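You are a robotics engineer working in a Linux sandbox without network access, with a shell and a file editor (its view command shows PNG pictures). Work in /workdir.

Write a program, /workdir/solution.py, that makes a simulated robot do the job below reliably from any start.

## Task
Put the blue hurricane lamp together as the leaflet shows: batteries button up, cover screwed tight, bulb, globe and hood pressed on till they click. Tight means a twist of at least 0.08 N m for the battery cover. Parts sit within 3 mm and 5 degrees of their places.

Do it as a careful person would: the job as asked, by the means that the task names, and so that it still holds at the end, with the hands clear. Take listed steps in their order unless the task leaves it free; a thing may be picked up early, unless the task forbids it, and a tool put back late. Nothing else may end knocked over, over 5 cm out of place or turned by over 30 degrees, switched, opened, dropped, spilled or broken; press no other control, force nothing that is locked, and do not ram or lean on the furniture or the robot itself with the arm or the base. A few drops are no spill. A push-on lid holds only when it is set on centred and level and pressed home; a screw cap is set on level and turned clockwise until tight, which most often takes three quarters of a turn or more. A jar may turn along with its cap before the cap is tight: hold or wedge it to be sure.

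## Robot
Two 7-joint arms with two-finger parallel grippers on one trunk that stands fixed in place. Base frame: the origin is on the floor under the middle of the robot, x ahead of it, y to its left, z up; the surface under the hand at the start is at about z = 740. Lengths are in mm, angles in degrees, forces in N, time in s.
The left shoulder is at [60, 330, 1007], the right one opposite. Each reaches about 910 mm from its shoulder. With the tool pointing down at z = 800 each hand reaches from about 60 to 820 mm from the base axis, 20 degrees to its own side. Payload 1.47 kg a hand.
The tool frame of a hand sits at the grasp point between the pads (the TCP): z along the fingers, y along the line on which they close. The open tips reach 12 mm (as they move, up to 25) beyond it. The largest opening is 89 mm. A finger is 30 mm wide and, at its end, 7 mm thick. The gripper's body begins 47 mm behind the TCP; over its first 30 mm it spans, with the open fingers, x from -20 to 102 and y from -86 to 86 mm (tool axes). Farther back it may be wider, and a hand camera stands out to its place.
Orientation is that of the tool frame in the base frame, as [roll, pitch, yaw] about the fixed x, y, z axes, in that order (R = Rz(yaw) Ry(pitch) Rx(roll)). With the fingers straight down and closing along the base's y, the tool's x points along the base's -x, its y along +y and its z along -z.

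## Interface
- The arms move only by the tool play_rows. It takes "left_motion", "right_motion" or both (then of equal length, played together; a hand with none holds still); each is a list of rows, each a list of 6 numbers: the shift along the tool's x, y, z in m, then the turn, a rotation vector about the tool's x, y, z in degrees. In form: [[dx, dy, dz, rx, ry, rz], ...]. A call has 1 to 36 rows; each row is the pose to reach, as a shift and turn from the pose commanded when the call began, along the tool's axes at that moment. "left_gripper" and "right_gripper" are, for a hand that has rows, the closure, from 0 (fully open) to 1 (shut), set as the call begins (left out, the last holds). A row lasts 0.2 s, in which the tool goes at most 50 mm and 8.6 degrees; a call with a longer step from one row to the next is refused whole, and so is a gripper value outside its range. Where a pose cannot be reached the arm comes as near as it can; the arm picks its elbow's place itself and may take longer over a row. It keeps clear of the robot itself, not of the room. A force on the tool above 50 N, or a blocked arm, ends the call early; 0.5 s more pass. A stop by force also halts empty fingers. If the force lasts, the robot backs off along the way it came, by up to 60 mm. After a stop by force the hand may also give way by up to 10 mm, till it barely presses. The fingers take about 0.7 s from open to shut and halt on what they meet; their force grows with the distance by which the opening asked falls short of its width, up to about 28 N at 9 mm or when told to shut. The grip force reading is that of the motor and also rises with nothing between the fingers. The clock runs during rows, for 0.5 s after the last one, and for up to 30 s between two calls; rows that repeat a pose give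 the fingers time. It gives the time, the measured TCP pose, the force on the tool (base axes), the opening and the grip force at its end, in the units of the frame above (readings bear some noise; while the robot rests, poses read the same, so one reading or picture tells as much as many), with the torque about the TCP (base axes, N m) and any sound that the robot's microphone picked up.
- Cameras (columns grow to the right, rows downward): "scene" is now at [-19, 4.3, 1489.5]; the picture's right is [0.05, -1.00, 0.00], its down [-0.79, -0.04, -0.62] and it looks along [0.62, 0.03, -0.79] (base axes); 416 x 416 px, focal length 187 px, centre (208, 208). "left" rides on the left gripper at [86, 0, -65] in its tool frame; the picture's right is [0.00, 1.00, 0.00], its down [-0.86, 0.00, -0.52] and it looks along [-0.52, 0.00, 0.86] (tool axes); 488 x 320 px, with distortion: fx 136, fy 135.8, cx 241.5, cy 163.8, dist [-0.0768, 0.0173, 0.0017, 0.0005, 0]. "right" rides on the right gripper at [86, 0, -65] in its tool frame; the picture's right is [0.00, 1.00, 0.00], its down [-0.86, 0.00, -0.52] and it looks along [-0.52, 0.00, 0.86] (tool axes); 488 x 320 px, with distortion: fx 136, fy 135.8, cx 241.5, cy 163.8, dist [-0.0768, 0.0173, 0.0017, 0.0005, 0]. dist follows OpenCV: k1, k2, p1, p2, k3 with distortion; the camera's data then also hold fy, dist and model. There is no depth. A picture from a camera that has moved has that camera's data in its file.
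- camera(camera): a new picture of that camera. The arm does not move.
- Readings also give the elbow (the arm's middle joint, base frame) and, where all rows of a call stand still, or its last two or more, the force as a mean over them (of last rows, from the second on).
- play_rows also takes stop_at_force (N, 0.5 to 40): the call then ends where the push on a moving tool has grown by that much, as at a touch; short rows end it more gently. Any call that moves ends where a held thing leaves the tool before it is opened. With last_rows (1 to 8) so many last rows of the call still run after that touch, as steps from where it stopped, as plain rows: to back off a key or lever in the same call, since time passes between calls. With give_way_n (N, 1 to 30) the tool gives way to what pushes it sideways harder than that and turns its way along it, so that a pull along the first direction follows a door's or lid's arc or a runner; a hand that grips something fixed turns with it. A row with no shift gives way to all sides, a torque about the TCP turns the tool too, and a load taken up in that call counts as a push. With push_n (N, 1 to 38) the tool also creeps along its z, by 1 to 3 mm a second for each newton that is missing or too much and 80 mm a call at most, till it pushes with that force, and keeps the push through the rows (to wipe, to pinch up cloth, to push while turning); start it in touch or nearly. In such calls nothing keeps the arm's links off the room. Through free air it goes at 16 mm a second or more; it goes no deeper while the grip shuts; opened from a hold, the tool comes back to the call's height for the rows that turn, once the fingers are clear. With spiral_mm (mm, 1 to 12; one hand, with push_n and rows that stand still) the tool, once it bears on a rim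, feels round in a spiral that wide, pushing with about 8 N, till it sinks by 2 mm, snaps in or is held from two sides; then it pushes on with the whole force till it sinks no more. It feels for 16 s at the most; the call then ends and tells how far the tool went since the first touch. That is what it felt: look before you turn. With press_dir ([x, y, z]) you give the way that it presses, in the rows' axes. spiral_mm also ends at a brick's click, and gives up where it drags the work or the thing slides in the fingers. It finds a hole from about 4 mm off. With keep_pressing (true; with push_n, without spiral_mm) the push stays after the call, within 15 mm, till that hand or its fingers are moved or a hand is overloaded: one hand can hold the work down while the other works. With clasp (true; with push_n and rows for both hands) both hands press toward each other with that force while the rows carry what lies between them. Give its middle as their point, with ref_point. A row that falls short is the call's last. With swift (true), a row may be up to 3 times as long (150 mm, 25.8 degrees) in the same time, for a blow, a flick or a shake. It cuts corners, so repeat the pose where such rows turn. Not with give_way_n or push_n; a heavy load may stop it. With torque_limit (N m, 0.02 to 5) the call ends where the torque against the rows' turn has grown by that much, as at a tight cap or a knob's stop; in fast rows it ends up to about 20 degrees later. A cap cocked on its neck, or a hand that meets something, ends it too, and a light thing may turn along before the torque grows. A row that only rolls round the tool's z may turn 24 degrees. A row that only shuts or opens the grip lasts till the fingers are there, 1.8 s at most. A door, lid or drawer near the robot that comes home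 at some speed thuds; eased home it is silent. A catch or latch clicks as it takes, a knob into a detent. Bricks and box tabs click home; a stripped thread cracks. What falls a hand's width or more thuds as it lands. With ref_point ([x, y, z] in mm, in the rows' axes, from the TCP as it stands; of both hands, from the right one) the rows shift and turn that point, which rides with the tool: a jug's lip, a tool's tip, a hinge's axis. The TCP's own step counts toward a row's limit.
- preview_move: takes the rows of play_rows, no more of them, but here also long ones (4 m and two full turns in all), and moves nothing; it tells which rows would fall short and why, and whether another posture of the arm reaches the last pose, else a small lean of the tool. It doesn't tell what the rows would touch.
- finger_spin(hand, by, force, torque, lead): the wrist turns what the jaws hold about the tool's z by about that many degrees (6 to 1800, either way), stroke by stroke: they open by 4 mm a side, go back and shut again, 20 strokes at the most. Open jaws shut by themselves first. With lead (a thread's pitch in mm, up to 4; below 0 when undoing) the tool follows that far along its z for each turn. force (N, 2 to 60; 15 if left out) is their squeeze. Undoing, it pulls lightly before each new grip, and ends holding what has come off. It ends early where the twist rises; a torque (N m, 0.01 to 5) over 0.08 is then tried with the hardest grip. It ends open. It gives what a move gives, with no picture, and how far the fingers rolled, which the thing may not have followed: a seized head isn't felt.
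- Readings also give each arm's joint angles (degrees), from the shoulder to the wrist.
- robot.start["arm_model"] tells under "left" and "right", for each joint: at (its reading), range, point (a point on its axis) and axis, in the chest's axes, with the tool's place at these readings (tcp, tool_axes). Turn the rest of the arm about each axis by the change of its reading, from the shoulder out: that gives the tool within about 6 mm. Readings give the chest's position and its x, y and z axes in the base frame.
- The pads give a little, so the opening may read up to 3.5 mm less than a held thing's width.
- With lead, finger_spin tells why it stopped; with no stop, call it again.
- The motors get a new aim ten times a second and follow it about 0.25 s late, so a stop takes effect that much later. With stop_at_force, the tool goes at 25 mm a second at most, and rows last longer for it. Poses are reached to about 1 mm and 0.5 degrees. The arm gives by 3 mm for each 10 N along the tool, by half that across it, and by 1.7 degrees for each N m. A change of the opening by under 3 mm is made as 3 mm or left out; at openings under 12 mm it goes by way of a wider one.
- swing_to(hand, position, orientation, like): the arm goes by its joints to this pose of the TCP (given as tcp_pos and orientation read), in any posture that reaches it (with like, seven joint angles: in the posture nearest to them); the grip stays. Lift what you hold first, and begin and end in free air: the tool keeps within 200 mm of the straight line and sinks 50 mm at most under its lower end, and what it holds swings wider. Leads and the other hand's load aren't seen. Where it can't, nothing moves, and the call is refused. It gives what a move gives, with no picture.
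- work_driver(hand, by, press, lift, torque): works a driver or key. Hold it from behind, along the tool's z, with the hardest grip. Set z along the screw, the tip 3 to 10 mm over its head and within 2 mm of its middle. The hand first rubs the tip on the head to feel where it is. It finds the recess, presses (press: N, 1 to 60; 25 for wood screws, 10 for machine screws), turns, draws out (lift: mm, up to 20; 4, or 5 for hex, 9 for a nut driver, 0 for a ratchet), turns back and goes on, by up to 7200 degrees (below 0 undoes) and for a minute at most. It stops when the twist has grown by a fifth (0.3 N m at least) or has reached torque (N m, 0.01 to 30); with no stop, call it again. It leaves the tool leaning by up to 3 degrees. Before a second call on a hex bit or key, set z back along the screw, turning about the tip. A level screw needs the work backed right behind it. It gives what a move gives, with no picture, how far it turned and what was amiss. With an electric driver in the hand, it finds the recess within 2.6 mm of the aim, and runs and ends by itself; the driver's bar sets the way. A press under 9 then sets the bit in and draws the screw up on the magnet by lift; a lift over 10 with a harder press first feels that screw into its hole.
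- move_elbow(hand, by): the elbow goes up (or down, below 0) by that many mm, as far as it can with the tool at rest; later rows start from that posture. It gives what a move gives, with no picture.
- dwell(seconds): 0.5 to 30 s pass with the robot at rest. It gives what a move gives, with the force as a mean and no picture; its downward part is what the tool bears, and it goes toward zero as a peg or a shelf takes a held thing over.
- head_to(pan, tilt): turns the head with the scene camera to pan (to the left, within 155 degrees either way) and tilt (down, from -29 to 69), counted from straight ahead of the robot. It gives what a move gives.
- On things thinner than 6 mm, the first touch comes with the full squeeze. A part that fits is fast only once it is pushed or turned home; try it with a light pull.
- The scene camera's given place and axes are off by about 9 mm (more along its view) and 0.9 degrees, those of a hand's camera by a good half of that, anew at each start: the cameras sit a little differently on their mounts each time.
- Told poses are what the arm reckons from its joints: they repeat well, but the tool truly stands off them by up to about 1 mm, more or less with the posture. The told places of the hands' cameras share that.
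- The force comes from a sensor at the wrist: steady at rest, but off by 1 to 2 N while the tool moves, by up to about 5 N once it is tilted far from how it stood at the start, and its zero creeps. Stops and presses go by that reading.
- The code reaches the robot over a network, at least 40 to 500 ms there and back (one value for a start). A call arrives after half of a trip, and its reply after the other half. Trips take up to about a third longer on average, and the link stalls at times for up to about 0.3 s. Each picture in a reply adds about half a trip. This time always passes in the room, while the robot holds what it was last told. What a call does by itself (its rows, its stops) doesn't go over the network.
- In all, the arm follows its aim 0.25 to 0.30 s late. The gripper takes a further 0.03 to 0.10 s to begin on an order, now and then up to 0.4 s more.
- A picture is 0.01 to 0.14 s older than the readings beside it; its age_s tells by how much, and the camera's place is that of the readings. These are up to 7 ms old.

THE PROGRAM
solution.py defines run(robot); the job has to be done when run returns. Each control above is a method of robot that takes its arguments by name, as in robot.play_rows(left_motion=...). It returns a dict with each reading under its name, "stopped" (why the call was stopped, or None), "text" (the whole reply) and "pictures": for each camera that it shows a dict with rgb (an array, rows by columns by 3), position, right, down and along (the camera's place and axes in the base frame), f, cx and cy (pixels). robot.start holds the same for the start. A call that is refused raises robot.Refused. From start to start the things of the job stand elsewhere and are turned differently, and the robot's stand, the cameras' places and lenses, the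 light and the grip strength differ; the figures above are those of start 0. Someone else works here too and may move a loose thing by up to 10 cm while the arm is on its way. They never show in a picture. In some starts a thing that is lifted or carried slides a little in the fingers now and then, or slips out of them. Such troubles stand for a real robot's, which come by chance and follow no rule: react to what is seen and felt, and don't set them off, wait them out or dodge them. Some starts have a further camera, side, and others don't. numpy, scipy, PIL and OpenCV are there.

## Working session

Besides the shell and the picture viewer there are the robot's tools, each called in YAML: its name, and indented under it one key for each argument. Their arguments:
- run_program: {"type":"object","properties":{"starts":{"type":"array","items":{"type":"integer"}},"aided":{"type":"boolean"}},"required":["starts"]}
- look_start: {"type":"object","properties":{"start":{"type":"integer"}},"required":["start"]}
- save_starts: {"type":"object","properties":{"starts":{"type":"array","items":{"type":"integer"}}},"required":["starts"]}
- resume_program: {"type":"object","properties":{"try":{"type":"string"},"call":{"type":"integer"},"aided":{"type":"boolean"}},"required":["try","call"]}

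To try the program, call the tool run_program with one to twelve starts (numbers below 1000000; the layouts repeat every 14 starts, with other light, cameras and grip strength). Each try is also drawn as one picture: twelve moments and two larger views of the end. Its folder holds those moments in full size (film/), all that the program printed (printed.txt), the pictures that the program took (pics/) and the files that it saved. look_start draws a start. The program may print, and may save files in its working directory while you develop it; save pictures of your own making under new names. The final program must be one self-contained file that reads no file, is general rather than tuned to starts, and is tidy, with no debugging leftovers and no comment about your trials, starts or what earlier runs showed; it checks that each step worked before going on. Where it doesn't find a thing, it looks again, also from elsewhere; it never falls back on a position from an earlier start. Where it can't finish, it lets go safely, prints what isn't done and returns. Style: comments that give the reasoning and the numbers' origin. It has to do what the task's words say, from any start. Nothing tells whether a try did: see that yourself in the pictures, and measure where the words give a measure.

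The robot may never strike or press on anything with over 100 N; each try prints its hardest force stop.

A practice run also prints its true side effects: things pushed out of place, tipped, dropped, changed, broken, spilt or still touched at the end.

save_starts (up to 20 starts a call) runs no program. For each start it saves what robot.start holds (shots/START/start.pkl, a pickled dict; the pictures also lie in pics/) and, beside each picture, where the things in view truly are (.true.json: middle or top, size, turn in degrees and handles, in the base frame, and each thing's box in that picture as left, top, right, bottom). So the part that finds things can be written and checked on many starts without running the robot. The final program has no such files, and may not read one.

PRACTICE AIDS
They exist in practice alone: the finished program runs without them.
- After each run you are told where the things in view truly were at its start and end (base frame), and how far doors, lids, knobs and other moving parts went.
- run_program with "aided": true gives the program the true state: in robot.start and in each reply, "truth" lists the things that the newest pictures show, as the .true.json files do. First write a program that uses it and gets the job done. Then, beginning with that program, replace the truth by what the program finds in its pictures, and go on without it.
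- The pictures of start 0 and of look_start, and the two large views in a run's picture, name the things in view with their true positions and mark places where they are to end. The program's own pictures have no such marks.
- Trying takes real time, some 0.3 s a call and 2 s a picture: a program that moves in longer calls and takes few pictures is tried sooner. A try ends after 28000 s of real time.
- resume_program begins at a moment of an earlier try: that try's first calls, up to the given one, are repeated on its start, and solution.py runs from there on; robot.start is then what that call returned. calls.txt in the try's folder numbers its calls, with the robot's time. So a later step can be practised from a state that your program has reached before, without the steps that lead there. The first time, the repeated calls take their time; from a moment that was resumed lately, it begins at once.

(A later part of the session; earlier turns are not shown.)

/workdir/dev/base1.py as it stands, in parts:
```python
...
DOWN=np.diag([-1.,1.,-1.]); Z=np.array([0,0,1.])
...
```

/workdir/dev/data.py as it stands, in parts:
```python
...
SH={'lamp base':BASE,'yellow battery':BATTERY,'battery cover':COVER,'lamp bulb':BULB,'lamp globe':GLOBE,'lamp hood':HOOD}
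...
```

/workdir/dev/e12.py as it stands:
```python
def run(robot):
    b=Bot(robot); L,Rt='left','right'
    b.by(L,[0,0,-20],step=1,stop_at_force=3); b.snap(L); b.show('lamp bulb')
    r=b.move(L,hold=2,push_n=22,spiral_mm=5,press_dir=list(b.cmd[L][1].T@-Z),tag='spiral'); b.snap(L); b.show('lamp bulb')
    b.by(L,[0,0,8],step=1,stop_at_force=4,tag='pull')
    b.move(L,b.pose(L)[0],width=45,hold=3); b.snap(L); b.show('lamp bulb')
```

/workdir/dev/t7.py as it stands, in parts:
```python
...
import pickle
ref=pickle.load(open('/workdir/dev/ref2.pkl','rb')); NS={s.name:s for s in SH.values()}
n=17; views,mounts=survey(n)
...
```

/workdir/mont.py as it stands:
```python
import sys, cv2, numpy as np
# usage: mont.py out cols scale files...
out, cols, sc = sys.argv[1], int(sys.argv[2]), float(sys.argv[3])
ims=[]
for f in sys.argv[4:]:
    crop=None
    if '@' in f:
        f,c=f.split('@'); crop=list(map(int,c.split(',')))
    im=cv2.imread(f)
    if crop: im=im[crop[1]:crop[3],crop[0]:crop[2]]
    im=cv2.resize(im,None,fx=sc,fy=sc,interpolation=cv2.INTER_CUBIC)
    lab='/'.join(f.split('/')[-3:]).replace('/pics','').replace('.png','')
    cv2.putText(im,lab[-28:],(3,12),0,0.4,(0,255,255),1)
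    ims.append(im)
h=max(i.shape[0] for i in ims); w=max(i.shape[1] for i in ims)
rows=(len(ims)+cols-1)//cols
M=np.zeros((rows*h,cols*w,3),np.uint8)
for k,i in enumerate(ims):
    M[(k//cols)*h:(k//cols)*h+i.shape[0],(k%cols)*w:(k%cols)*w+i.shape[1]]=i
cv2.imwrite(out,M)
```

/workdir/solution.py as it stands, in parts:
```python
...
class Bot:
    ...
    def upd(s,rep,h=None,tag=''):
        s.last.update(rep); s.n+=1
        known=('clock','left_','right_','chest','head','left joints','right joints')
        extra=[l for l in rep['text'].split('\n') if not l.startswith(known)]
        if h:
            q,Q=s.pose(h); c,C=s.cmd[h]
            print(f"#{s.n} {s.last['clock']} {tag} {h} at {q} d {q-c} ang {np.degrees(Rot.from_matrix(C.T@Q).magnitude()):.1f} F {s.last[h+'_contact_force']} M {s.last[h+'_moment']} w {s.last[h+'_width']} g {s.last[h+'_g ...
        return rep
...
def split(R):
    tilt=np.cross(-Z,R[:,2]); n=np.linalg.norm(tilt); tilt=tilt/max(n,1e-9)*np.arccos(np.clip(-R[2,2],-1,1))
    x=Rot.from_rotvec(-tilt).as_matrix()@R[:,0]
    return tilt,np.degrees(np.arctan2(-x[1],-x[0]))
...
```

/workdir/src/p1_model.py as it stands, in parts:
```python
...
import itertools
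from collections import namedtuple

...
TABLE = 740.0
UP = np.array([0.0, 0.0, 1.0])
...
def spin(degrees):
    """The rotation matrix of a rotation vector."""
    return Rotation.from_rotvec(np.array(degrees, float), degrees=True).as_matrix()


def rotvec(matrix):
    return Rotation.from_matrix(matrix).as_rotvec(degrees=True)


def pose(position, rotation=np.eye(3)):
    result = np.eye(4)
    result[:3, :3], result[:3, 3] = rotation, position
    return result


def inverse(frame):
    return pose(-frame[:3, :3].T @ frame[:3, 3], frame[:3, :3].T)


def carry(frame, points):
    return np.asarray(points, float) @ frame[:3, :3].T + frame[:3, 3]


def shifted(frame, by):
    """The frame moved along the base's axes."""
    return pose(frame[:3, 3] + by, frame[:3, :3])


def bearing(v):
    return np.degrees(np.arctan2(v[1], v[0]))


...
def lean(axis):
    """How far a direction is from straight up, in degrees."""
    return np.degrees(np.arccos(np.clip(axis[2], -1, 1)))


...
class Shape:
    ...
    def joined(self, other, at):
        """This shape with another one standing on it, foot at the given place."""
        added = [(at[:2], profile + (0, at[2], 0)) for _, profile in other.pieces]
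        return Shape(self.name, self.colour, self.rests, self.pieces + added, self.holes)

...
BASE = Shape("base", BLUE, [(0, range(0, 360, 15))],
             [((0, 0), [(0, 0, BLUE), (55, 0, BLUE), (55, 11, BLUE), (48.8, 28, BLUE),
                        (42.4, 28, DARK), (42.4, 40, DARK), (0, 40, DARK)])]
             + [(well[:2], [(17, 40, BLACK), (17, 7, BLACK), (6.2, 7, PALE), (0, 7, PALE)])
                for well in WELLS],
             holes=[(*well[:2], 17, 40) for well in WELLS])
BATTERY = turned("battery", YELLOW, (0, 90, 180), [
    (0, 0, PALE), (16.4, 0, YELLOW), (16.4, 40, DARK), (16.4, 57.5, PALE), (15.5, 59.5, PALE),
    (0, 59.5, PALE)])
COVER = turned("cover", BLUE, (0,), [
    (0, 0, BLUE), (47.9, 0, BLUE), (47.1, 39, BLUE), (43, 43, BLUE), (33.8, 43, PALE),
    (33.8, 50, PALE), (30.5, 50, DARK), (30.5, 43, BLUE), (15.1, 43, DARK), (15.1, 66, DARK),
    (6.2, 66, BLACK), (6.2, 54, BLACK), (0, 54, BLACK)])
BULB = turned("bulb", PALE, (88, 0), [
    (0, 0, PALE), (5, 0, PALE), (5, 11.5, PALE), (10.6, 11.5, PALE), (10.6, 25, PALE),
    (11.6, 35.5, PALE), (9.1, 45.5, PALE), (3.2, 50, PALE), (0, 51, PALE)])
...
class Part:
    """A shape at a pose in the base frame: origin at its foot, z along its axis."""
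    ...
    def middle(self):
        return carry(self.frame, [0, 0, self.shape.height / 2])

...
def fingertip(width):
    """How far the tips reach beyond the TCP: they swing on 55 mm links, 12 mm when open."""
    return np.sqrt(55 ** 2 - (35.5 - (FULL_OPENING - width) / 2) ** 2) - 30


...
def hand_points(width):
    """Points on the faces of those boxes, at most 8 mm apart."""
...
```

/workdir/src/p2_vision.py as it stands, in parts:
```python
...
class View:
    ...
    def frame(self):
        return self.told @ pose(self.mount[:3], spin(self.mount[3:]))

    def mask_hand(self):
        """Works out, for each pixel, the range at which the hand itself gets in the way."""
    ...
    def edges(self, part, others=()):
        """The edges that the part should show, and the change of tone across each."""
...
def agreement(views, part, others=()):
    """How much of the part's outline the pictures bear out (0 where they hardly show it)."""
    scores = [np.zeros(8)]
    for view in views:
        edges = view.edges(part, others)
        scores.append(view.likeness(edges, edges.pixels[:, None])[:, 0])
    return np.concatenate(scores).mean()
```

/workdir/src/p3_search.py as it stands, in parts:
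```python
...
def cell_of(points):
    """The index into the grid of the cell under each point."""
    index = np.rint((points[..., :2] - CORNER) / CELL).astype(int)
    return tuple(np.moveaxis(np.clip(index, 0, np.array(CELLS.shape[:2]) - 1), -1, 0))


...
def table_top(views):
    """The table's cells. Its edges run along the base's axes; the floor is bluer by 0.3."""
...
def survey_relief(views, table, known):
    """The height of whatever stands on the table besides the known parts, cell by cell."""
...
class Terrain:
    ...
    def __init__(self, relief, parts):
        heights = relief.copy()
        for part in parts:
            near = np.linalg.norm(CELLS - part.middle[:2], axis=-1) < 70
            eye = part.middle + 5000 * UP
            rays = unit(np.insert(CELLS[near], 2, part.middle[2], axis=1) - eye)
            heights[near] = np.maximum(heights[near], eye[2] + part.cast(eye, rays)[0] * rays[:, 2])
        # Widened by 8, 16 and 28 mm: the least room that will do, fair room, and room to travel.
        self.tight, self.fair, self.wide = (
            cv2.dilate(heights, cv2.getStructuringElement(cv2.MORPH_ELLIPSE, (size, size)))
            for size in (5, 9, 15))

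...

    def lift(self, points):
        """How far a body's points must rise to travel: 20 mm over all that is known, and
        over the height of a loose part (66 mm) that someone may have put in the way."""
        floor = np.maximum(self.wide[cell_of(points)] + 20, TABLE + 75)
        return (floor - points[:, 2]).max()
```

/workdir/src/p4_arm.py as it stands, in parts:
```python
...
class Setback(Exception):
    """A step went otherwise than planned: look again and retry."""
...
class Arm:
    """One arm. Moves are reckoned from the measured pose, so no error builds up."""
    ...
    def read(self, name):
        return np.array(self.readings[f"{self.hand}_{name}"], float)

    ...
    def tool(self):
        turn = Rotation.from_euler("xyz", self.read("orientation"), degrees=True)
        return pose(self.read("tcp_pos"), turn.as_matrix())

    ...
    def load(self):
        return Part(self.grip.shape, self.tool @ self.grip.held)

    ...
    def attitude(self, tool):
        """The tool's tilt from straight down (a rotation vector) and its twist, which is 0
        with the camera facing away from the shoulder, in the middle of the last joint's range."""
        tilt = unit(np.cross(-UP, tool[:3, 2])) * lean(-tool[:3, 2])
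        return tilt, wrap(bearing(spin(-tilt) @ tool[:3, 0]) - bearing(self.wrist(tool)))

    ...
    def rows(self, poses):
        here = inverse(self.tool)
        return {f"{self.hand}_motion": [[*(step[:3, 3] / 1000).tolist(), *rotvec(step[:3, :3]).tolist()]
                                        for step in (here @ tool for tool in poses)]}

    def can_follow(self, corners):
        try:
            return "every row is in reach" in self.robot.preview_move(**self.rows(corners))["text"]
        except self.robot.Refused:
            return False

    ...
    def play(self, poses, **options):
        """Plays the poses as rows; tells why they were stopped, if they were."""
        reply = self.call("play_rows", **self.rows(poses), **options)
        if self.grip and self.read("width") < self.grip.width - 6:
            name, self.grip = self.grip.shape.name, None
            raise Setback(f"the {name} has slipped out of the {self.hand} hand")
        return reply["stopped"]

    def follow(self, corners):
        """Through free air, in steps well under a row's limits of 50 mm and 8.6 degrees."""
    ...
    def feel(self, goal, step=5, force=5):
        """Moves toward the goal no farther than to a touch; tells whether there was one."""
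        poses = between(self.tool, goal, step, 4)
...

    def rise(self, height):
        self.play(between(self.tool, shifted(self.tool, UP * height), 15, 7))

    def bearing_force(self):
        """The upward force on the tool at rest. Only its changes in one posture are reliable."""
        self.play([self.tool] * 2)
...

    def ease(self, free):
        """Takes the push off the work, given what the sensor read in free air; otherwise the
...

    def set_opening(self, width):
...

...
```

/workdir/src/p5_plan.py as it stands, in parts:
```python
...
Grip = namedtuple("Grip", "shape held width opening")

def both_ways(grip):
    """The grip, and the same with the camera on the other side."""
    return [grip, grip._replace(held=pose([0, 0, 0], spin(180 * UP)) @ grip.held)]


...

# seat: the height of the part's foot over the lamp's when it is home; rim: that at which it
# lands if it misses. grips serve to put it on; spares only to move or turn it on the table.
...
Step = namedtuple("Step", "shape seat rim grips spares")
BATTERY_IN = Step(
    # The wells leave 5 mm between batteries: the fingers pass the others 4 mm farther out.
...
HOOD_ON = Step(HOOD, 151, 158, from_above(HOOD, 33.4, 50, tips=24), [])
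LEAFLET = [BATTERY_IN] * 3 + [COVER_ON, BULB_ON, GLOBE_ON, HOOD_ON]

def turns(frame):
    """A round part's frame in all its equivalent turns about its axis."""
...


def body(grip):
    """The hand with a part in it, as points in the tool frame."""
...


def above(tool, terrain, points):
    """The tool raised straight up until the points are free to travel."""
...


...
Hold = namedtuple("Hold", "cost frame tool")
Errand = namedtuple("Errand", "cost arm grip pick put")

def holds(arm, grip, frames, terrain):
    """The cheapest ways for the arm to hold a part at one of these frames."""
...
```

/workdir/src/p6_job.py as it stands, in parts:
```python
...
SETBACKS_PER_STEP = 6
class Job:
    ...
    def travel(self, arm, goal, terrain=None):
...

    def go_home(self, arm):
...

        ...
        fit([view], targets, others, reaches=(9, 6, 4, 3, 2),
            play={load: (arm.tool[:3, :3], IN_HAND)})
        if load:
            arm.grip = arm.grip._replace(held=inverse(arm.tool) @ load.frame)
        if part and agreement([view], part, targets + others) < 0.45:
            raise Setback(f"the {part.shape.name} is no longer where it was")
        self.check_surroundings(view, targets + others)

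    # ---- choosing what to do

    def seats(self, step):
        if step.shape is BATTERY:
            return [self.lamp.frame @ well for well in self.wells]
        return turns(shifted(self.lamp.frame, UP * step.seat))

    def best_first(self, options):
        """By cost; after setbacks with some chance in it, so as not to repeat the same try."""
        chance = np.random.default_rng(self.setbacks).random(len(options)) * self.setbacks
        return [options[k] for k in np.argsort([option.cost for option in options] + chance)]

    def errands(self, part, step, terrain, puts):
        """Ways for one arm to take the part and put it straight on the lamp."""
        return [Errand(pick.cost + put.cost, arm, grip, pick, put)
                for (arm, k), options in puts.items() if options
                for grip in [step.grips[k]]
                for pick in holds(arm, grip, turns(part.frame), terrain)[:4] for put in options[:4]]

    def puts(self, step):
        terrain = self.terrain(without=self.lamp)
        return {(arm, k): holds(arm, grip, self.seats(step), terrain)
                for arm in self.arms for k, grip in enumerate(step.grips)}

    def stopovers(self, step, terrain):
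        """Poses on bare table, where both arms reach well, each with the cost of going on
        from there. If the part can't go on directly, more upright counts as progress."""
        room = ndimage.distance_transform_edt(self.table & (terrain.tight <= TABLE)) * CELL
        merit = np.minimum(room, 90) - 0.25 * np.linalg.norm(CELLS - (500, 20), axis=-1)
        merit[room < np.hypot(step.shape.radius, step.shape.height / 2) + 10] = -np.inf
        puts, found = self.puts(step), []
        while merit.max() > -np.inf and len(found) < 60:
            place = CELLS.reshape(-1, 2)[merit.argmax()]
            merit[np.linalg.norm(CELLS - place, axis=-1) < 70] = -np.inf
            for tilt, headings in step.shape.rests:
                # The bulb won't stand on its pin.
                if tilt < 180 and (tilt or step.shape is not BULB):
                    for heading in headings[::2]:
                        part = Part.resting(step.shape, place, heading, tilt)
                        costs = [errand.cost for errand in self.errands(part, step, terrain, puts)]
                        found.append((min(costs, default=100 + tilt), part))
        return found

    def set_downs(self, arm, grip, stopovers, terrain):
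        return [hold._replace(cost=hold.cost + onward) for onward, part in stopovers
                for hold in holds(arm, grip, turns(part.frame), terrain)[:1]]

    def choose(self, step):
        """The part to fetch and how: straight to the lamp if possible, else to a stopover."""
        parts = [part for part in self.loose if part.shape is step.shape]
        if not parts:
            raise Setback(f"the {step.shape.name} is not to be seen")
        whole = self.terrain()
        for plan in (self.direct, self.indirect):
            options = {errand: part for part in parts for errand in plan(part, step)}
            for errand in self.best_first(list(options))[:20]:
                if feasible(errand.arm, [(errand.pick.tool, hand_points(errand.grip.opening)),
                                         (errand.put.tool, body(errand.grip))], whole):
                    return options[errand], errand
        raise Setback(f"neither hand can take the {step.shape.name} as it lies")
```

```bash
cd /workdir && sed -i 's/^Errand = namedtuple("Errand", "cost arm grip pick put")/Errand = namedtuple("Errand", "cost arm part grip pick put")/' src/p5_plan.py && sed -i 's/^from collections import namedtuple/from collections import Counter, namedtuple/' src/p1_model.py && python3 - <<'EOF'
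s=open('src/p6_job.py').read()
a=s.index('    # ---- choosing what to do')
s=s[:a]+'''    # ---- choosing what to do

    def best_first(self, options):
        """By cost; after setbacks with some chance in it, so as not to repeat the same try."""
        chance = np.random.default_rng(self.setbacks).random(len(options)) * self.setbacks
        return [options[k] for k in np.argsort([option.cost for option in options] + chance)][:20]

    def seats(self, step):
        if step.shape is BATTERY:
            return [self.lamp.frame @ well for well in self.wells]
        return turns(shifted(self.lamp.frame, UP * step.seat))

    def deliveries(self, step):
        """Each arm and grip that can put the part on the lamp, with its best ways to do so."""
        terrain = self.terrain(without=self.lamp)
        return [(arm, grip, puts) for arm in self.arms for grip in step.grips
                if (puts := holds(arm, grip, self.seats(step), terrain)[:4])]

    def direct(self, part, deliveries, terrain):
        return [Errand(pick.cost + put.cost, arm, part, grip, pick, put)
                for arm, grip, puts in deliveries
                for pick in holds(arm, grip, turns(part.frame), terrain)[:4] for put in puts]

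    def stopovers(self, step, terrain):
        """Ways for the part to rest on bare table where both arms reach well, each with the
        cost of going on from there. Failing a way on, more upright counts as progress."""
        shape, deliveries, found = step.shape, self.deliveries(step), []
        room = ndimage.distance_transform_edt(self.table & (terrain.tight <= TABLE)) * CELL
        merit = np.minimum(room, 90) - 0.4 * np.linalg.norm(CELLS - (500, 20), axis=-1)
        merit[room < np.hypot(shape.radius, shape.height / 2) + 10] = -np.inf
        for _ in range(4):
            place = CELLS.reshape(-1, 2)[merit.argmax()]
            if merit.max() == -np.inf:
                break
            merit[np.linalg.norm(CELLS - place, axis=-1) < 70] = -np.inf
            for tilt, headings in shape.rests:
                # Nothing is stood on its head, nor the bulb on its pin.
                for heading in headings[::2] if tilt < 180 and (tilt or shape is not BULB) else ():
                    part = Part.resting(shape, place, heading, tilt)
                    costs = [errand.cost for errand in self.direct(part, deliveries, terrain)]
                    found.append((min(costs, default=100 + tilt), part))
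        return found

    def set_downs(self, arm, grip, stopovers, terrain):
        return [hold._replace(cost=hold.cost + onward) for onward, part in stopovers
                for hold in holds(arm, grip, turns(part.frame), terrain)[:1]]

    def indirect(self, part, step, terrain):
        stopovers, found = self.stopovers(step, terrain), []
        for arm, grip in itertools.product(self.arms, step.grips + step.spares):
            if picks := holds(arm, grip, turns(part.frame), terrain)[:2]:
                puts = sorted(self.set_downs(arm, grip, stopovers, terrain), key=lambda put: put.cost)
                found += [Errand(pick.cost + put.cost, arm, part, grip, pick, put)
                          for pick in picks for put in puts[:2]]
        return found

    def choose(self, step):
        """What to fetch and how: straight to the lamp if possible, else to a stopover, from
        where the other hand or a better grip takes it on."""
        parts = [(part, self.terrain(without=part)) for part in self.loose if part.shape is step.shape]
        if not parts:
            raise Setback(f"the {step.shape.name} is not to be seen")
        whole, deliveries = self.terrain(), self.deliveries(step)
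        for straight in (True, False):
            options = [errand for part, terrain in parts
                       for errand in (self.direct(part, deliveries, terrain) if straight
                                      else self.indirect(part, step, terrain))]
            for errand in self.best_first(options):
                if feasible(errand.arm, [(errand.pick.tool, hand_points(errand.grip.opening)),
                                         (errand.put.tool, body(errand.grip))], whole):
                    return errand
        raise Setback(f"neither hand can take the {step.shape.name} as it lies")

    def first_feasible(self, arm, options):
        terrain = self.terrain()
        return next((hold for hold in self.best_first(options)
                     if feasible(arm, [(hold.tool, body(arm.grip))], terrain)), None)

    # ---- handling

    def pick_up(self, errand):
        _, arm, part, grip, pick, _ = errand
        in_part, terrain = inverse(part.frame) @ pick.tool, self.terrain()
        arm.set_opening(grip.opening)
        hover = above(pick.tool, terrain, hand_points(grip.opening))
        self.travel(arm, hover)
        self.sight(arm, part)
        goal = part.frame @ in_part
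        arm.follow([shifted(goal, UP * (hover[2, 3] - goal[2, 3]))])
        # The fingers pass the part on both sides: any touch on the way down is a surprise.
        if arm.feel(goal) and arm.tool[2, 3] > goal[2, 3] + 2.5:
            raise Setback(f"the fingers met something on the way down to the {part.shape.name}")
        arm.set_opening(0)
        if abs(arm.read("width") - grip.width) > 4:
            arm.set_opening(grip.opening)
            raise Setback(f"the {arm.hand} hand has missed the {part.shape.name}")
        self.loose.remove(part)
        arm.grip = grip._replace(width=round(float(arm.read("width")), 1))
        arm.rise(40)

    def let_go(self, arm, free):
        arm.ease(free)
        part, opening = arm.load, arm.grip.opening
        arm.set_opening(opening)
        return part

    def set_down(self, arm, step):
        """Puts what the hand holds on bare table."""
        terrain = self.terrain()
        put = self.first_feasible(
            arm, self.set_downs(arm, arm.grip, self.stopovers(step, terrain), terrain))
        if put is None:
            raise Setback(f"there is no place to set the {step.shape.name} down")
        self.travel(arm, above(put.tool, terrain, body(arm.grip)))
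        self.sight(arm)
        goal = put.frame @ inverse(arm.grip.held)
        arm.follow([shifted(goal, UP * (arm.tool[2, 3] - goal[2, 3]))])
        free = arm.bearing_force()
        if not arm.feel(shifted(goal, 8 * UP)):
            arm.feel(shifted(goal, -5 * UP), step=1.5, force=3)
        if arm.tool[2, 3] > goal[2, 3] + 6:
            raise Setback(f"something is in the way of the {step.shape.name}")
        part = self.let_go(arm, free)
        self.loose.append(Part.resting(part.shape, part.middle, bearing(put.frame[:3, 2]),
                                       lean(put.frame[:3, 2])))

    # ---- putting on

    def gap(self, arm, step):
        """How far the part in the hand still is above its seat."""
        return arm.load.frame[2, 3] - TABLE - step.seat

    def land(self, arm, step, seat):
        """Lines the part up over its seat (a frame in the lamp's) and lowers it to a touch.
        Returns the force reading in free air."""
        def tool(height):
            return shifted(self.lamp.frame @ seat @ inverse(arm.grip.held), UP * (height - step.seat))

        terrain = self.terrain()
        self.travel(arm, above(tool(step.rim + 60), terrain, body(arm.grip)))
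        self.sight(arm, self.lamp)
        arm.follow([tool(arm.load.frame[2, 3] - TABLE)])
        if not arm.feel(tool(step.rim + 12)):
            # From this near, the picture is good to half a millimetre.
            self.sight(arm, self.lamp)
            arm.follow([tool(step.rim + 8)])
        free = arm.bearing_force()
        arm.feel(tool(step.seat - 4), step=2, force=4)
        return free

    def slide_in(self, arm, step, free):
        """A battery sinks freely; if it has landed on its well's rim, it feels for the well."""
        if self.gap(arm, step) > 5:
            arm.feel_round(10)
            arm.feel(shifted(arm.tool, -UP * (self.gap(arm, step) + 4)), step=2, force=6)
        return self.gap(arm, step) < 5

    def screw_on(self, arm, step, free):
        """The thread has a pitch of 4 mm and takes two turns, so a level cover lands 8 mm
        high. The twist asked is about twice the 0.08 N m required, and half of what would
        turn the loaded base on the table."""
        if abs(self.gap(arm, step) - 8) > 3:
            return False
        arm.ease(free + 2)
        start = arm.tool[2, 3]
        for _ in range(2):
            reply = arm.call("finger_spin", hand=arm.hand, by=900, force=30, torque=0.15, lead=4)
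            if reply["stopped"]:
                break
        return "twist" in (reply["stopped"] or "") and start - arm.tool[2, 3] > 5

    def press_on(self, arm, step, free):
        """The latches take about 16 N. A light pull then shows whether one has caught: a
        loose part comes along, a latched one holds the hand back by some 5 N."""
        if self.gap(arm, step) > step.rim - step.seat + 6:
            return False
        arm.feel_round(24)
        arm.ease(free)
        resting = arm.bearing_force()
        arm.rise(4)
        fast = resting - arm.bearing_force() > 2.5
        arm.rise(-4)
        return fast and self.gap(arm, step) < 4

    def put_on(self, arm, step, frame):
        seat = inverse(self.lamp.frame) @ frame
        fasten = {BATTERY: self.slide_in, COVER: self.screw_on}.get(step.shape, self.press_on)
        for _ in range(3):
            free = self.land(arm, step, seat)
            if fasten(arm, step, free):
                break
            print(f"The {step.shape.name} has not gone home; lining it up again.")
        else:
            raise Setback(f"the {step.shape.name} won't go home")
        self.let_go(arm, free)
        self.lamp.shape = self.lamp.shape.joined(step.shape, seat[:3, 3])
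        self.wells = [well for well in self.wells if np.linalg.norm(well[:3, 3] - seat[:3, 3]) > 5]
        self.to_do.pop(0)
        self.setbacks = 0

    def advance(self):
        """One errand toward the next step of the leaflet."""
        step = self.to_do[0]
        if not self.surveyed:
            self.survey()
        if not self.holder:
            self.pick_up(self.choose(step))
        arm = self.holder
        # A grip that is none of the step's own may still do, but only these are known to
        # keep the hand clear of the lamp.
        put = None
        if any(abs(inverse(grip.held) @ arm.grip.held - np.eye(4))[:3, :3].max() < 0.3
               for grip in step.grips):
            put = self.first_feasible(
                arm, holds(arm, arm.grip, self.seats(step), self.terrain(without=self.lamp)))
        if put:
            self.put_on(arm, step, put.frame)
        else:
            self.set_down(arm, step)
        self.go_home(arm)


def run(robot):
    job = Job(robot)
    while job.to_do and job.setbacks <= SETBACKS_PER_STEP:
        try:
            job.advance()
        except (Setback, robot.Refused) as trouble:
            print(f"Setback: {trouble}.")
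            job.setbacks += 1
            job.surveyed = False
    if job.to_do:
        print("Not done:", ", ".join(step.shape.name for step in job.to_do))
    else:
        print("The lamp is put together.")
'''
open('src/p6_job.py','w').write(s)
s=open('src/p4_arm.py').read()
s=s.replace('''    def rise(self, height):''','''    def feel_round(self, push):
        """From a touch, feels for the seat in a spiral and presses straight down into it."""
        self.play([self.tool] * 2, push_n=push, spiral_mm=5, press_dir=(-self.tool[2, :3]).tolist())

    def rise(self, height):''')
open('src/p4_arm.py','w').write(s)
EOF
cat > build.py <<'EOF'
import glob, sys
src=''.join(open(f).read() for f in sorted(glob.glob('/workdir/src/p*.py')))
if 'final' not in sys.argv:
    src+='\n\n'+open('/workdir/dev/hooks.py').read()
    for a in sys.argv[1:]: src+='\n'+open(a).read()
open('/workdir/solution.py','w').write(src); compile(src,'solution.py','exec'); print(src.count('\n'),'lines')
EOF
cat > dev/hooks.py <<'EOF'
# ---- dev logging
import time, traceback, pickle, builtins
np.set_printoptions(precision=1,suppress=True,linewidth=220)
LOG=[]; STATE=dict(n=0,truth=[],pics=0,clock=0)
def log(*a):
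    LOG.append(' '.join(map(str,a)))
    with open('log.txt','a') as f: f.write(LOG[-1]+'\n')
def print(*a): log('PRINT',*a); builtins.print(f"[{STATE['n']}]",*a)
_call=Arm.call
def call(self,control,**k):
    t0=time.time()
    try: r=_call(self,control,**k)
    except self.robot.Refused as e: log('REFUSED',control,e); raise
    STATE['n']+=1; STATE['clock']=r.get('clock',STATE['clock'])
    if r.get('truth') and control=='camera': STATE['truth']=r['truth']
    extra=[l for l in r['text'].split('\n') if not l.startswith(('clock','left_','right_','chest','head','left joints','right joints'))] if control!='camera' else ''
    o={a:(b if not a.endswith('motion') else len(b)) for a,b in k.items() if a not in('hand','like','position','orientation','press_dir','camera')}
    log(f"#{STATE['n']} {STATE['clock']} {self.hand[0]} {control} {list(o.values())} at {self.tool[:3,3]} F {self.read('contact_force')} w {self.read('width')} j {self.read('joint angles').round().astype(int)} el {self.read('elbow')[2]:.0f}",extra or '')
    return r
Arm.call=call
_cf=Arm.can_follow
def can_follow(self,c):
    try: t=self.robot.preview_move(**self.rows(c))['text']
    except self.robot.Refused as e: t='REFUSED '+str(e)
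    STATE['n']+=1
    log('  preview',self.hand,len(c),t[:200]); return 'every row is in reach' in t
Arm.can_follow=can_follow
def _draw(v,parts,others,name):
    im=cv2.resize((255*(v.colour.clip(0,255)/255.)**.75).astype(np.uint8)[:,:,::-1],None,fx=2,fy=2,interpolation=cv2.INTER_CUBIC)
    for p in parts:
        for q in (v.edges(p,[*parts,*others]).pixels+.5)*2-.5: cv2.circle(im,(int(q[0]*8),int(q[1]*8)),4,(0,0,255),-1,cv2.LINE_AA,3)
    cv2.imwrite(name,im)
_look=Arm.look
def look(self):
    v=_look(self); STATE['view']=v; v.n=STATE['n']; return v
Arm.look=look
def _tr(p):
    c=[t for t in STATE['truth'] if p.shape.name in t['name'] and 'holder' not in t['name'] and (p.shape.name!='battery' or 'yellow' in t['name'])]
    if not c: return ''
    m=carry(p.frame,[0,0,20]) if p.shape.name=='base' else p.middle
    t=min(c,key=lambda t:np.linalg.norm(np.array(t['centre'])-m)); return f"err {m-t['centre']} tilt {t['tilt']}/{lean(p.axis):.0f}"
_sight=Job.sight
def sight(self,arm,part=None):
    f0=part.frame.copy() if part else None; h0=arm.grip.held.copy() if arm.grip else None
    STATE.setdefault('dump',[]).append(dict(n=STATE['n']+1,hand=arm.hand,mount=arm.mount.copy(),width=float(arm.read('width')),tool=arm.tool,held=h0,load=arm.grip and arm.grip.shape.name,part=None if part is None else self.parts.index(part),parts=[(p.shape.name,p.frame.copy()) for p in self.parts],todo=len(self.to_do),wells=[w.copy() for w in self.wells]))
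    try: return _sight(self,arm,part)
    finally:
        v=STATE['view']; ts=[t for t in (part,arm.load if arm.grip else None) if t]; o=[p for p in self.parts if p is not part]
        if part: log(f"  sight {part.shape.name} moved {part.frame[:3,3]-f0[:3,3]} {rotvec(part.frame[:3,:3]@f0[:3,:3].T)[2]:.1f} agree {agreement([v],part,ts+o):.2f}",_tr(part))
        if arm.grip: d=arm.grip.held; log(f"  held {arm.grip.shape.name} moved {d[:3,3]-h0[:3,3]} {rotvec(d[:3,:3]@h0[:3,:3].T)} agree {agreement([v],ts[-1],ts+o):.2f}",_tr(ts[-1]))
        _draw(v,ts,o,f"fit_{STATE['n']:03d}.jpg")
Job.sight=sight
_survey=Job.survey
def survey(self):
    t0=time.process_time(); _survey(self)
    log('SURVEY',f'{time.process_time()-t0:.0f}s cpu',[a.mount for a in self.arms])
    for p in self.parts: log('   ',p.shape.name,p.middle,f'tilt {lean(p.axis):.0f} head {bearing(p.axis):.0f}')
    h=self.terrain().tight; f=cv2.applyColorMap(((h-TABLE).clip(0,255)).astype(np.uint8),cv2.COLORMAP_TURBO); f[self.table&(h<=TABLE)]=90
    cv2.imwrite(f"map_{STATE['n']:03d}.png",f[::-1,::-1])
    pickle.dump(dict(relief=self.relief,table=self.table,parts=[(p.shape.name,p.frame) for p in self.parts],mounts=[a.mount for a in self.arms]),open(f"survey_{STATE['n']:03d}.pkl",'wb'))
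Job.survey=survey
_choose=Job.choose
def choose(self,step):
    t0=time.process_time(); e=_choose(self,step)
    log(f"CHOOSE {step.shape.name} {e.arm.hand} grip {[g is e.grip for g in step.grips+step.spares].index(True)} cost {e.pick.cost:.1f}+{e.put.cost:.1f} pick {e.pick.tool[:3,3]} tw {e.arm.attitude(e.pick.tool)[1]:.0f} put {e.put.tool[:3,3]} tw {e.arm.attitude(e.put.tool)[1]:.0f} {time.process_time()-t0:.1f}s")
    return e
Job.choose=choose
for _n in ('slide_in','screw_on','press_on'):
    def _w(f,_n=_n):
        def g(self,arm,step,*a):
            g0=self.gap(arm,step); r=f(self,arm,step,*a); log(f"FASTEN {step.shape.name} gap {g0:.1f} -> {self.gap(arm,step) if arm.grip else 0:.1f} {r}"); return r
        return g
    setattr(Job,_n,_w(getattr(Job,_n)))
_run=run
def run(robot):
    t0=time.time()
    try: _run(robot)
    except Exception: log(traceback.format_exc()); raise
    finally:
        pickle.dump(STATE.get('dump',[]),open('sights.pkl','wb')); builtins.print(f"{STATE['n']} calls, clock {STATE['clock']}, real {time.time()-t0:.0f}s")
EOF
python3 build.py && cat > dev/t8.py <<'EOF'
import glob,sys,time,pickle
import data
from data import *
for f in sorted(glob.glob('/workdir/src/p[456]*.py')): exec(compile(open(f).read(),f,'exec'),globals())
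ref=pickle.load(open('/workdir/dev/ref2.pkl','rb')); NS={s.name:s for s in SH.values()}
class R: start={}
feasible=lambda *a: True
for n in map(int,sys.argv[1:]):
    views,mounts=survey(n); views=[v for v in views if v.tool[2,3]>1000]
    for h in mounts: mounts[h][:]=ref[n][0][h]
    for v in views: v.mask_hand()
    P=[Part.resting(NS[k],Part(NS[k],f).middle,bearing(f[:3,2] if lean(f[:3,2])>10 else f[:3,0])+180*(n==17 and k=='globe'),round(lean(f[:3,2])/10)*(88/9 if k=='bulb' else 10)) for k,f in ref[n][1]]
    j=Job(R); j.lamp=[p for p in P if p.shape is BASE][0]; j.loose=[p for p in P if p is not j.lamp]
    j.table=table_top(views); j.relief=survey_relief(views,j.table,P); print('==',n,n%14,j.lamp.middle[:2].round())
    while j.to_do:
        st=j.to_do[0]; t0=time.time()
        try: e=j.choose(st)
        except Setback as x: print('   ',x); j.loose.remove([p for p in j.loose if p.shape is st.shape][0]); j.to_do.pop(0); continue
        direct=np.linalg.norm(e.put.frame[:2,3]-j.lamp.middle[:2])<30
        if e.cost>5 or not direct: print(f"   {st.shape.name} {e.arm.hand} grip {[g is e.grip for g in st.grips+st.spares].index(True)} cost {e.pick.cost:.1f}+{e.put.cost:.1f} pick {e.pick.tool[:3,3].round()} tw {e.arm.attitude(e.pick.tool)[1]:.0f} put {e.put.tool[:3,3].round()} tw {e.arm.attitude(e.put.tool)[1]:.0f} {'' if direct else 'RELAY'} {time.time()-t0:.1f}s")
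        j.loose.remove(e.part)
        if direct:
            seat=inverse(j.lamp.frame)@e.put.frame; j.lamp.shape=j.lamp.shape.joined(st.shape,seat[:3,3]); j.wells=[w for w in j.wells if np.linalg.norm(w[:3,3]-seat[:3,3])>5]; j.to_do.pop(0)
        else: j.loose.append(Part.resting(st.shape,Part(st.shape,e.put.frame).middle,bearing(e.put.frame[:3,2]),lean(e.put.frame[:3,2])))
EOF
cd dev && (OMP_NUM_THREADS=1 timeout 500 python3 t8.py 14 15 16 17 18 19 20 > /tmp/a.txt 2>&1 & OMP_NUM_THREADS=1 timeout 500 python3 t8.py 21 22 23 24 25 26 27 > /tmp/b.txt 2>&1; wait; cat /tmp/a.txt /tmp/b.txt | head -100)
```

```text
1330 lines
== 14 0 [535.  66.]
== 15 1 [514. 150.]
   battery left grip 3 cost 1.1+1.4 pick [788. 116. 788.] tw 21 put [ 367. -114.  788.] tw 75 RELAY 1.0s
== 16 2 [735. 269.]
    neither hand can take the hood as it lies
== 17 3 [468. 453.]
   bulb left grip 14 cost 4.7+1.8 pick [791.  30. 769.] tw 53 put [529.  81. 768.] tw -33 RELAY 1.6s
   globe left grip 9 cost 0.3+2.8 pick [742. 250. 778.] tw 7 put [452.  95. 778.] tw -69 RELAY 1.5s
== 18 4 [ 660. -176.]
   battery left grip 1 cost 0.0+0.5 pick [614. 243. 804.] tw -3 put [439. -11. 804.] tw -3 RELAY 2.2s
   battery left grip 1 cost 0.2+0.5 pick [644. 159. 804.] tw -5 put [439. -11. 804.] tw -3 RELAY 1.4s
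== 19 5 [559. 100.]
   globe left grip 9 cost 1.2+1.9 pick [661. 343. 778.] tw -55 put [421. -73. 778.] tw 21 RELAY 2.4s
== 20 6 [511.  66.]
   bulb left grip 23 cost 0.8+1.8 pick [818. 340. 769.] tw 11 put [407. -55. 768.] tw -72 RELAY 1.5s
   globe left grip 9 cost 0.3+2.0 pick [726. 134. 778.] tw -35 put [473. -81. 778.] tw -18 RELAY 2.3s
    neither hand can take the hood as it lies
== 21 7 [391. 125.]
== 22 8 [562.  78.]
   bulb right grip 23 cost 2.7+1.7 pick [ 761. -111.  769.] tw -39 put [487. -87. 768.] tw 1 RELAY 2.7s
== 23 9 [557. 128.]
   hood right grip 0 cost 3.3+0.1 pick [721. -89. 788.] tw 23 put [486.  -6. 788.] tw -7 RELAY 0.3s
== 24 10 [579.  65.]
== 25 11 [508.  51.]
   bulb left grip 11 cost 3.3+1.9 pick [791. 116. 771.] tw -19 put [467. -97. 771.] tw 19 RELAY 1.4s
== 26 12 [536.  85.]
    neither hand can take the bulb as it lies
   globe left grip 7 cost 0.2+1.7 pick [702. 250. 774.] tw 67 put [458. -46. 774.] tw 13 RELAY 3.3s
== 27 13 [555. 117.]
   battery right grip 3 cost 1.2+1.3 pick [737.  32. 788.] tw -31 put [483.  10. 788.] tw -73 RELAY 1.2s
   hood right grip 0 cost 0.5+0.1 pick [ 668. -124.  788.] tw -21 put [478. -14. 788.] tw -7 RELAY 0.3s
```

```bash
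cd /workdir && python3 - <<'EOF'
s=open('src/p5_plan.py').read()
a=s.index('def both_ways'); b=s.index('# seat: the height')
s=s[:a]+'''def pinches(shape, width, opening, slant, height, x, inset, by_the_ends=False):
    """The two grips, with the camera on either side, in which the tool is slanted from the
    part's axis and that axis, at this height, passes the pads at x and inset from the tips."""
    rotation = spin([0, slant, 0]) @ DOWN @ spin([90 * by_the_ends, 0, 0])
    held = pose([x, 0, fingertip(width) - inset] - height * rotation[:, 2], rotation)
    return [Grip(shape, pose([0, 0, 0], spin(UP * turn)) @ held, width, opening) for turn in (0, 180)]


def from_above(shape, width, opening, tips, slants=(0,), aside=0):
    """With the lowest corner of the 30 mm wide pads at tips over the part's foot."""
    return [grip for slant in slants for angle in [np.radians(slant)]
            for grip in pinches(shape, width, opening, slant,
                                tips + 12 * np.cos(angle) + 15 * np.sin(angle), -aside, 12)]


def from_the_side(shape, width, opening, depth, heights, by_the_ends=False):
    """With the pads' foremost corner at depth beyond the axis; heights maps slants to where
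    they pinch. By the ends, the fingers close along the axis instead of across it."""
    grips = []
    for slant, height in heights.items():
        sine, cosine = np.sin(np.radians(slant)), np.cos(np.radians(slant))
        # The more the tool leans, the nearer the pinch comes to that corner.
        x = -12 * cosine
        inset = (depth - (15 - abs(x)) * abs(cosine)) / sine
        grips += pinches(shape, width, opening, slant, height, x, inset, by_the_ends)
    return grips


'''+s[b:]
a=s.index('BATTERY_IN = Step('); b=s.index('LEAFLET = ')
s=s[:a]+'''# The wells leave 5 mm between batteries, so the fingers pass the others 4 mm farther out.
BATTERY_IN = Step(BATTERY, 7, 40, from_above(BATTERY, 32.8, 48, 40, aside=4),
                  from_above(BATTERY, 32.8, 48, 30, [25])
                  + from_the_side(BATTERY, 32.8, 48, 13, {50: 45, 70: 30, 90: 30, 110: 30, 130: 15}))
# The cover is too wide for the hand: it is held by its socket, over the ring round that.
COVER_ON = Step(COVER, 30, 40, from_above(COVER, 31, 48, 52), from_above(COVER, 31, 48, 51, [20]))
BULB_ON = Step(BULB, 84.5, 96,
               from_the_side(BULB, 22.5, 40, 9, {50: 36}) + from_above(BULB, 22.5, 40, 24),
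               from_the_side(BULB, 22.5, 40, 9, dict.fromkeys([70, 90, 110, 130], 34))
               + from_the_side(BULB, 51, 66, 9, dict.fromkeys(range(60, 121, 15), 25.5), True))
GLOBE_ON = Step(GLOBE, 73.5, 80,
                from_the_side(GLOBE, 58, 78, 16, {50: 59}) + from_above(GLOBE, 58, 78, 52, [0, 20]),
                from_the_side(GLOBE, 58, 78, 16, {70: 45, 90: 42, 110: 40, 130: 26}))
HOOD_ON = Step(HOOD, 151, 158, from_above(HOOD, 33.4, 50, 24, [0, 25]), [])
'''+s[b:]
open('src/p5_plan.py','w').write(s)
t=open('dev/t8.py').read()
t=t.replace("    while j.to_do:","    h=j.terrain().tight; f=cv2.applyColorMap(((h-TABLE)*2).clip(0,255).astype(np.uint8),cv2.COLORMAP_TURBO); f[j.table&(h<=TABLE)]=90; cv2.imwrite(f'/workdir/view/map{n}.png',f[::-1,::-1])\n    while j.to_do:")
open('dev/t8.py','w').write(t)
EOF
cd dev && (OMP_NUM_THREADS=1 timeout 500 python3 t8.py 14 15 16 17 18 19 20 > /tmp/a.txt 2>&1 & OMP_NUM_THREADS=1 timeout 500 python3 t8.py 21 22 23 24 25 26 27 > /tmp/b.txt 2>&1; wait; cat /tmp/a.txt /tmp/b.txt | head -100); cd ..; python3 mont.py view/a.png 4 1.2 view/map{14,15,16,17,18,20,22,23,24,25,26,27}.png
```

```text
== 14 0 [535.  66.]
== 15 1 [514. 150.]
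   battery left grip 5 cost 1.1+1.4 pick [788. 116. 788.] tw 21 put [ 367. -114.  788.] tw 75 RELAY 1.3s
== 16 2 [735. 269.]
== 17 3 [468. 453.]
   bulb left grip 12 cost 4.7+1.8 pick [791.  30. 769.] tw 53 put [529.  81. 768.] tw -33 RELAY 1.6s
   globe left grip 11 cost 0.3+2.8 pick [742. 250. 778.] tw 7 put [452.  95. 778.] tw -69 RELAY 1.9s
== 18 4 [ 660. -176.]
   battery left grip 1 cost 0.0+0.5 pick [614. 243. 804.] tw -3 put [439. -11. 804.] tw -3 RELAY 3.2s
   battery left grip 1 cost 0.2+0.5 pick [644. 159. 804.] tw -5 put [439. -11. 804.] tw -3 RELAY 1.8s
== 19 5 [559. 100.]
   globe left grip 11 cost 1.2+1.9 pick [661. 343. 778.] tw -55 put [421. -73. 778.] tw 21 RELAY 3.0s
== 20 6 [511.  66.]
   bulb left grip 21 cost 0.8+1.8 pick [818. 340. 769.] tw 11 put [407. -55. 768.] tw -72 RELAY 1.5s
   globe left grip 11 cost 0.3+2.0 pick [726. 134. 778.] tw -35 put [473. -81. 778.] tw -18 RELAY 2.8s
== 21 7 [391. 125.]
== 22 8 [562.  78.]
   bulb right grip 21 cost 2.7+1.7 pick [ 761. -111.  769.] tw -39 put [487. -87. 768.] tw 1 RELAY 2.8s
== 23 9 [557. 128.]
== 24 10 [579.  65.]
== 25 11 [508.  51.]
   bulb left grip 9 cost 3.3+1.9 pick [791. 116. 771.] tw -19 put [467. -97. 771.] tw 19 RELAY 1.4s
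== 26 12 [536.  85.]
    neither hand can take the bulb as it lies
   globe left grip 9 cost 0.2+1.7 pick [702. 250. 774.] tw 67 put [458. -46. 774.] tw 13 RELAY 3.9s
== 27 13 [555. 117.]
   battery left grip 3 cost 1.8+0.4 pick [747.  34. 799.] tw 15 put [493.   6. 799.] tw 45 RELAY 1.6s
```

View /workdir/view/a.png

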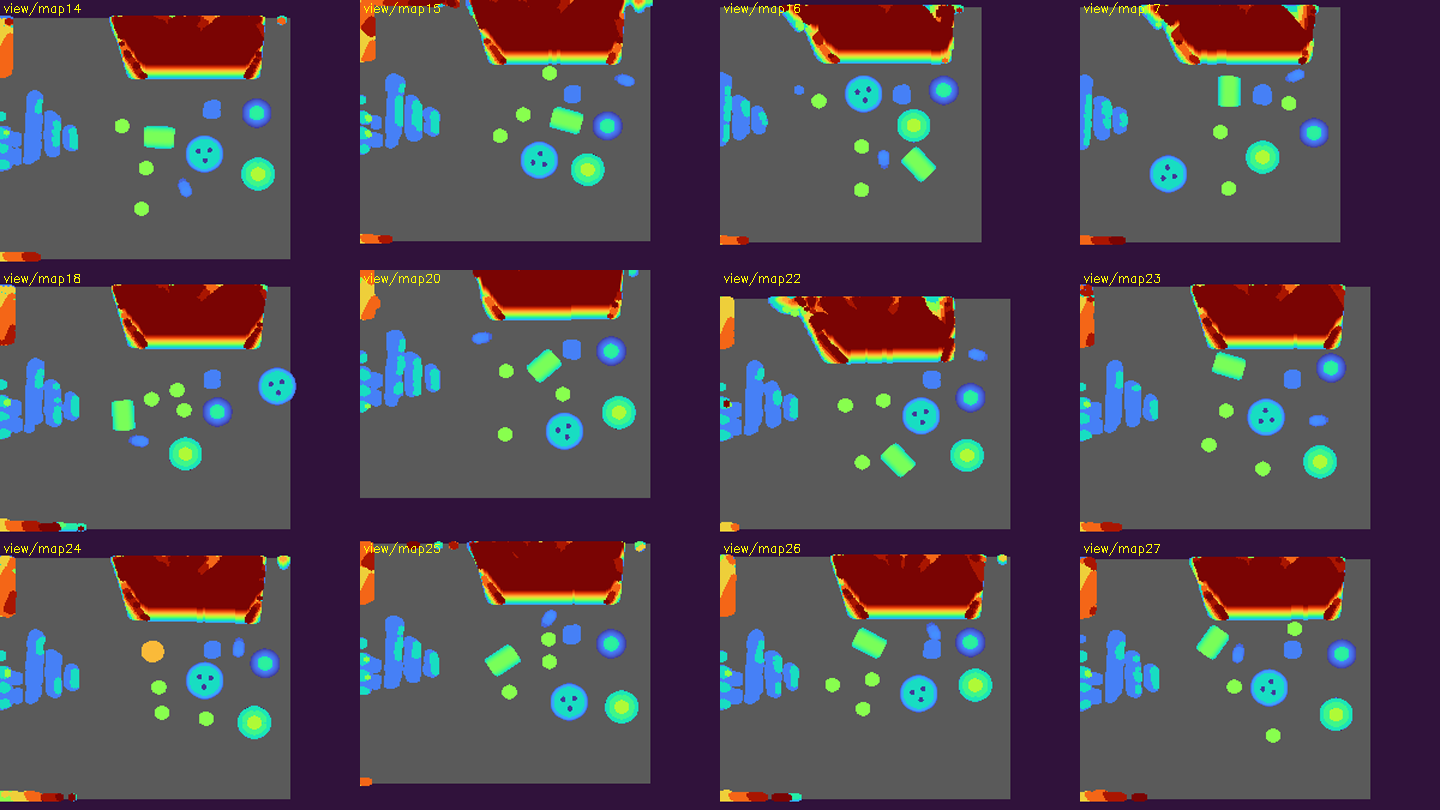

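```bash
cd /workdir && python3 - <<'EOF'
s=open('src/p3_search.py').read()
a=s.index('        # Widened by 8, 16'); b=s.index('    def lift(self')
s=s[:a]+'''        # Widened by 4, 8, 16 and 28 mm: from the least room that will do to room for travel.
        self.levels = [cv2.dilate(heights, cv2.getStructuringElement(cv2.MORPH_ELLIPSE, (size, size)))
                       for size in (3, 5, 9, 15)]

    def crowding(self, points):
        """The cost of putting a body's points there: 0 with room all round, inf with none."""
        cells = cell_of(points)
        for level, cost in zip(self.levels, (np.inf, 6, 2, 1)):
            if (points[:, 2] < level[cells] + 1).any():
                return cost
        return 0

'''+s[b:]
s=s.replace("self.wide[cell_of(points)]","self.levels[-1][cell_of(points)]")
open('src/p3_search.py','w').write(s)
s=open('src/p5_plan.py').read()
s=s.replace('''               from_the_side(BULB, 22.5, 40, 9, dict.fromkeys([70, 90, 110, 130], 34))
''','''               from_the_side(BULB, 22.5, 40, 9, dict.fromkeys([70, 90, 110, 130], 34))
               + from_the_side(BULB, 22, 40, 9, dict.fromkeys([50, 70, 90, 110, 130], 20))
''')
open('src/p5_plan.py','w').write(s)
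for f in ('src/p6_job.py','dev/hooks.py','dev/t8.py'):
    s=open(f).read().replace('terrain.tight','terrain.levels[0]').replace('terrain().tight','terrain().levels[0]'); open(f,'w').write(s)
EOF
cd dev && python3 t8.py 26 && cd .. && python3 build.py
```

```text
== 26 12 [536.  85.]
   bulb right grip 12 cost 3.0+2.6 pick [741.  35. 771.] tw -3 put [529. -62. 771.] tw -40 RELAY 2.2s
   globe left grip 9 cost 0.2+1.8 pick [702. 250. 774.] tw 67 put [462. -42. 774.] tw -17 RELAY 4.0s
1333 lines
```

run_program:
  starts: [0]
  aided: true

```text
start 0: the program ran to its end; ended at 960 s after 433 calls; force stops 0; side effects: none; picture: runs/022_start0/film.png
truly, at the start (base frame, mm): lamp base middle [535.0, 66.0, 760.0], turned -145.0 degrees; yellow battery middle [353.0, 275.0, 770.0], turned -63.0 degrees; yellow battery middle [627.0, 339.0, 770.0], turned -43.0 degrees; yellow battery middle [489.0, 260.0, 770.0], turned 31.0 degrees; battery cover middle [468.0, -112.0, 773.0], turned -151.0 degrees; lamp bulb middle [423.0, 132.0, 751.0], turned -55.0 degrees; lamp globe middle [590.0, 216.0, 769.0], turned 7.0 degrees; lamp hood middle [671.0, -108.0, 763.0], turned 119.0 degrees; driftwood stick middle [590.0, 505.0, 747.0], turned 1.0 degrees; driftwood stick middle [600.0, 565.0, 747.0], turned -2.0 degrees
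truly, at the end (base frame, mm): lamp base middle [535.0, 63.0, 760.0], turned -157.0 degrees; battery cover middle [535.0, 63.0, 803.0], turned -25.0 degrees; lamp bulb middle [535.0, 63.0, 850.0], turned 160.0 degrees; lamp globe middle [535.0, 63.0, 856.0], turned 77.0 degrees; lamp hood middle [535.0, 63.0, 914.0], turned 149.0 degrees; driftwood stick middle [590.0, 505.0, 747.0], turned 1.0 degrees; driftwood stick middle [600.0, 565.0, 747.0], turned -2.0 degrees; driftwood stick middle [620.0, 625.0, 747.0], turned -2.0 degrees
[101] Setback: the cover is no longer where it was.
[138] Setback: the cover is no longer where it was.
[175] Setback: the cover is no longer where it was.
[212] Setback: the cover is no longer where it was.
[249] Setback: the cover is no longer where it was.
[286] Setback: the cover is no longer where it was.
[433] The lamp is put together.
433 calls, clock 959.9, real 421s
```

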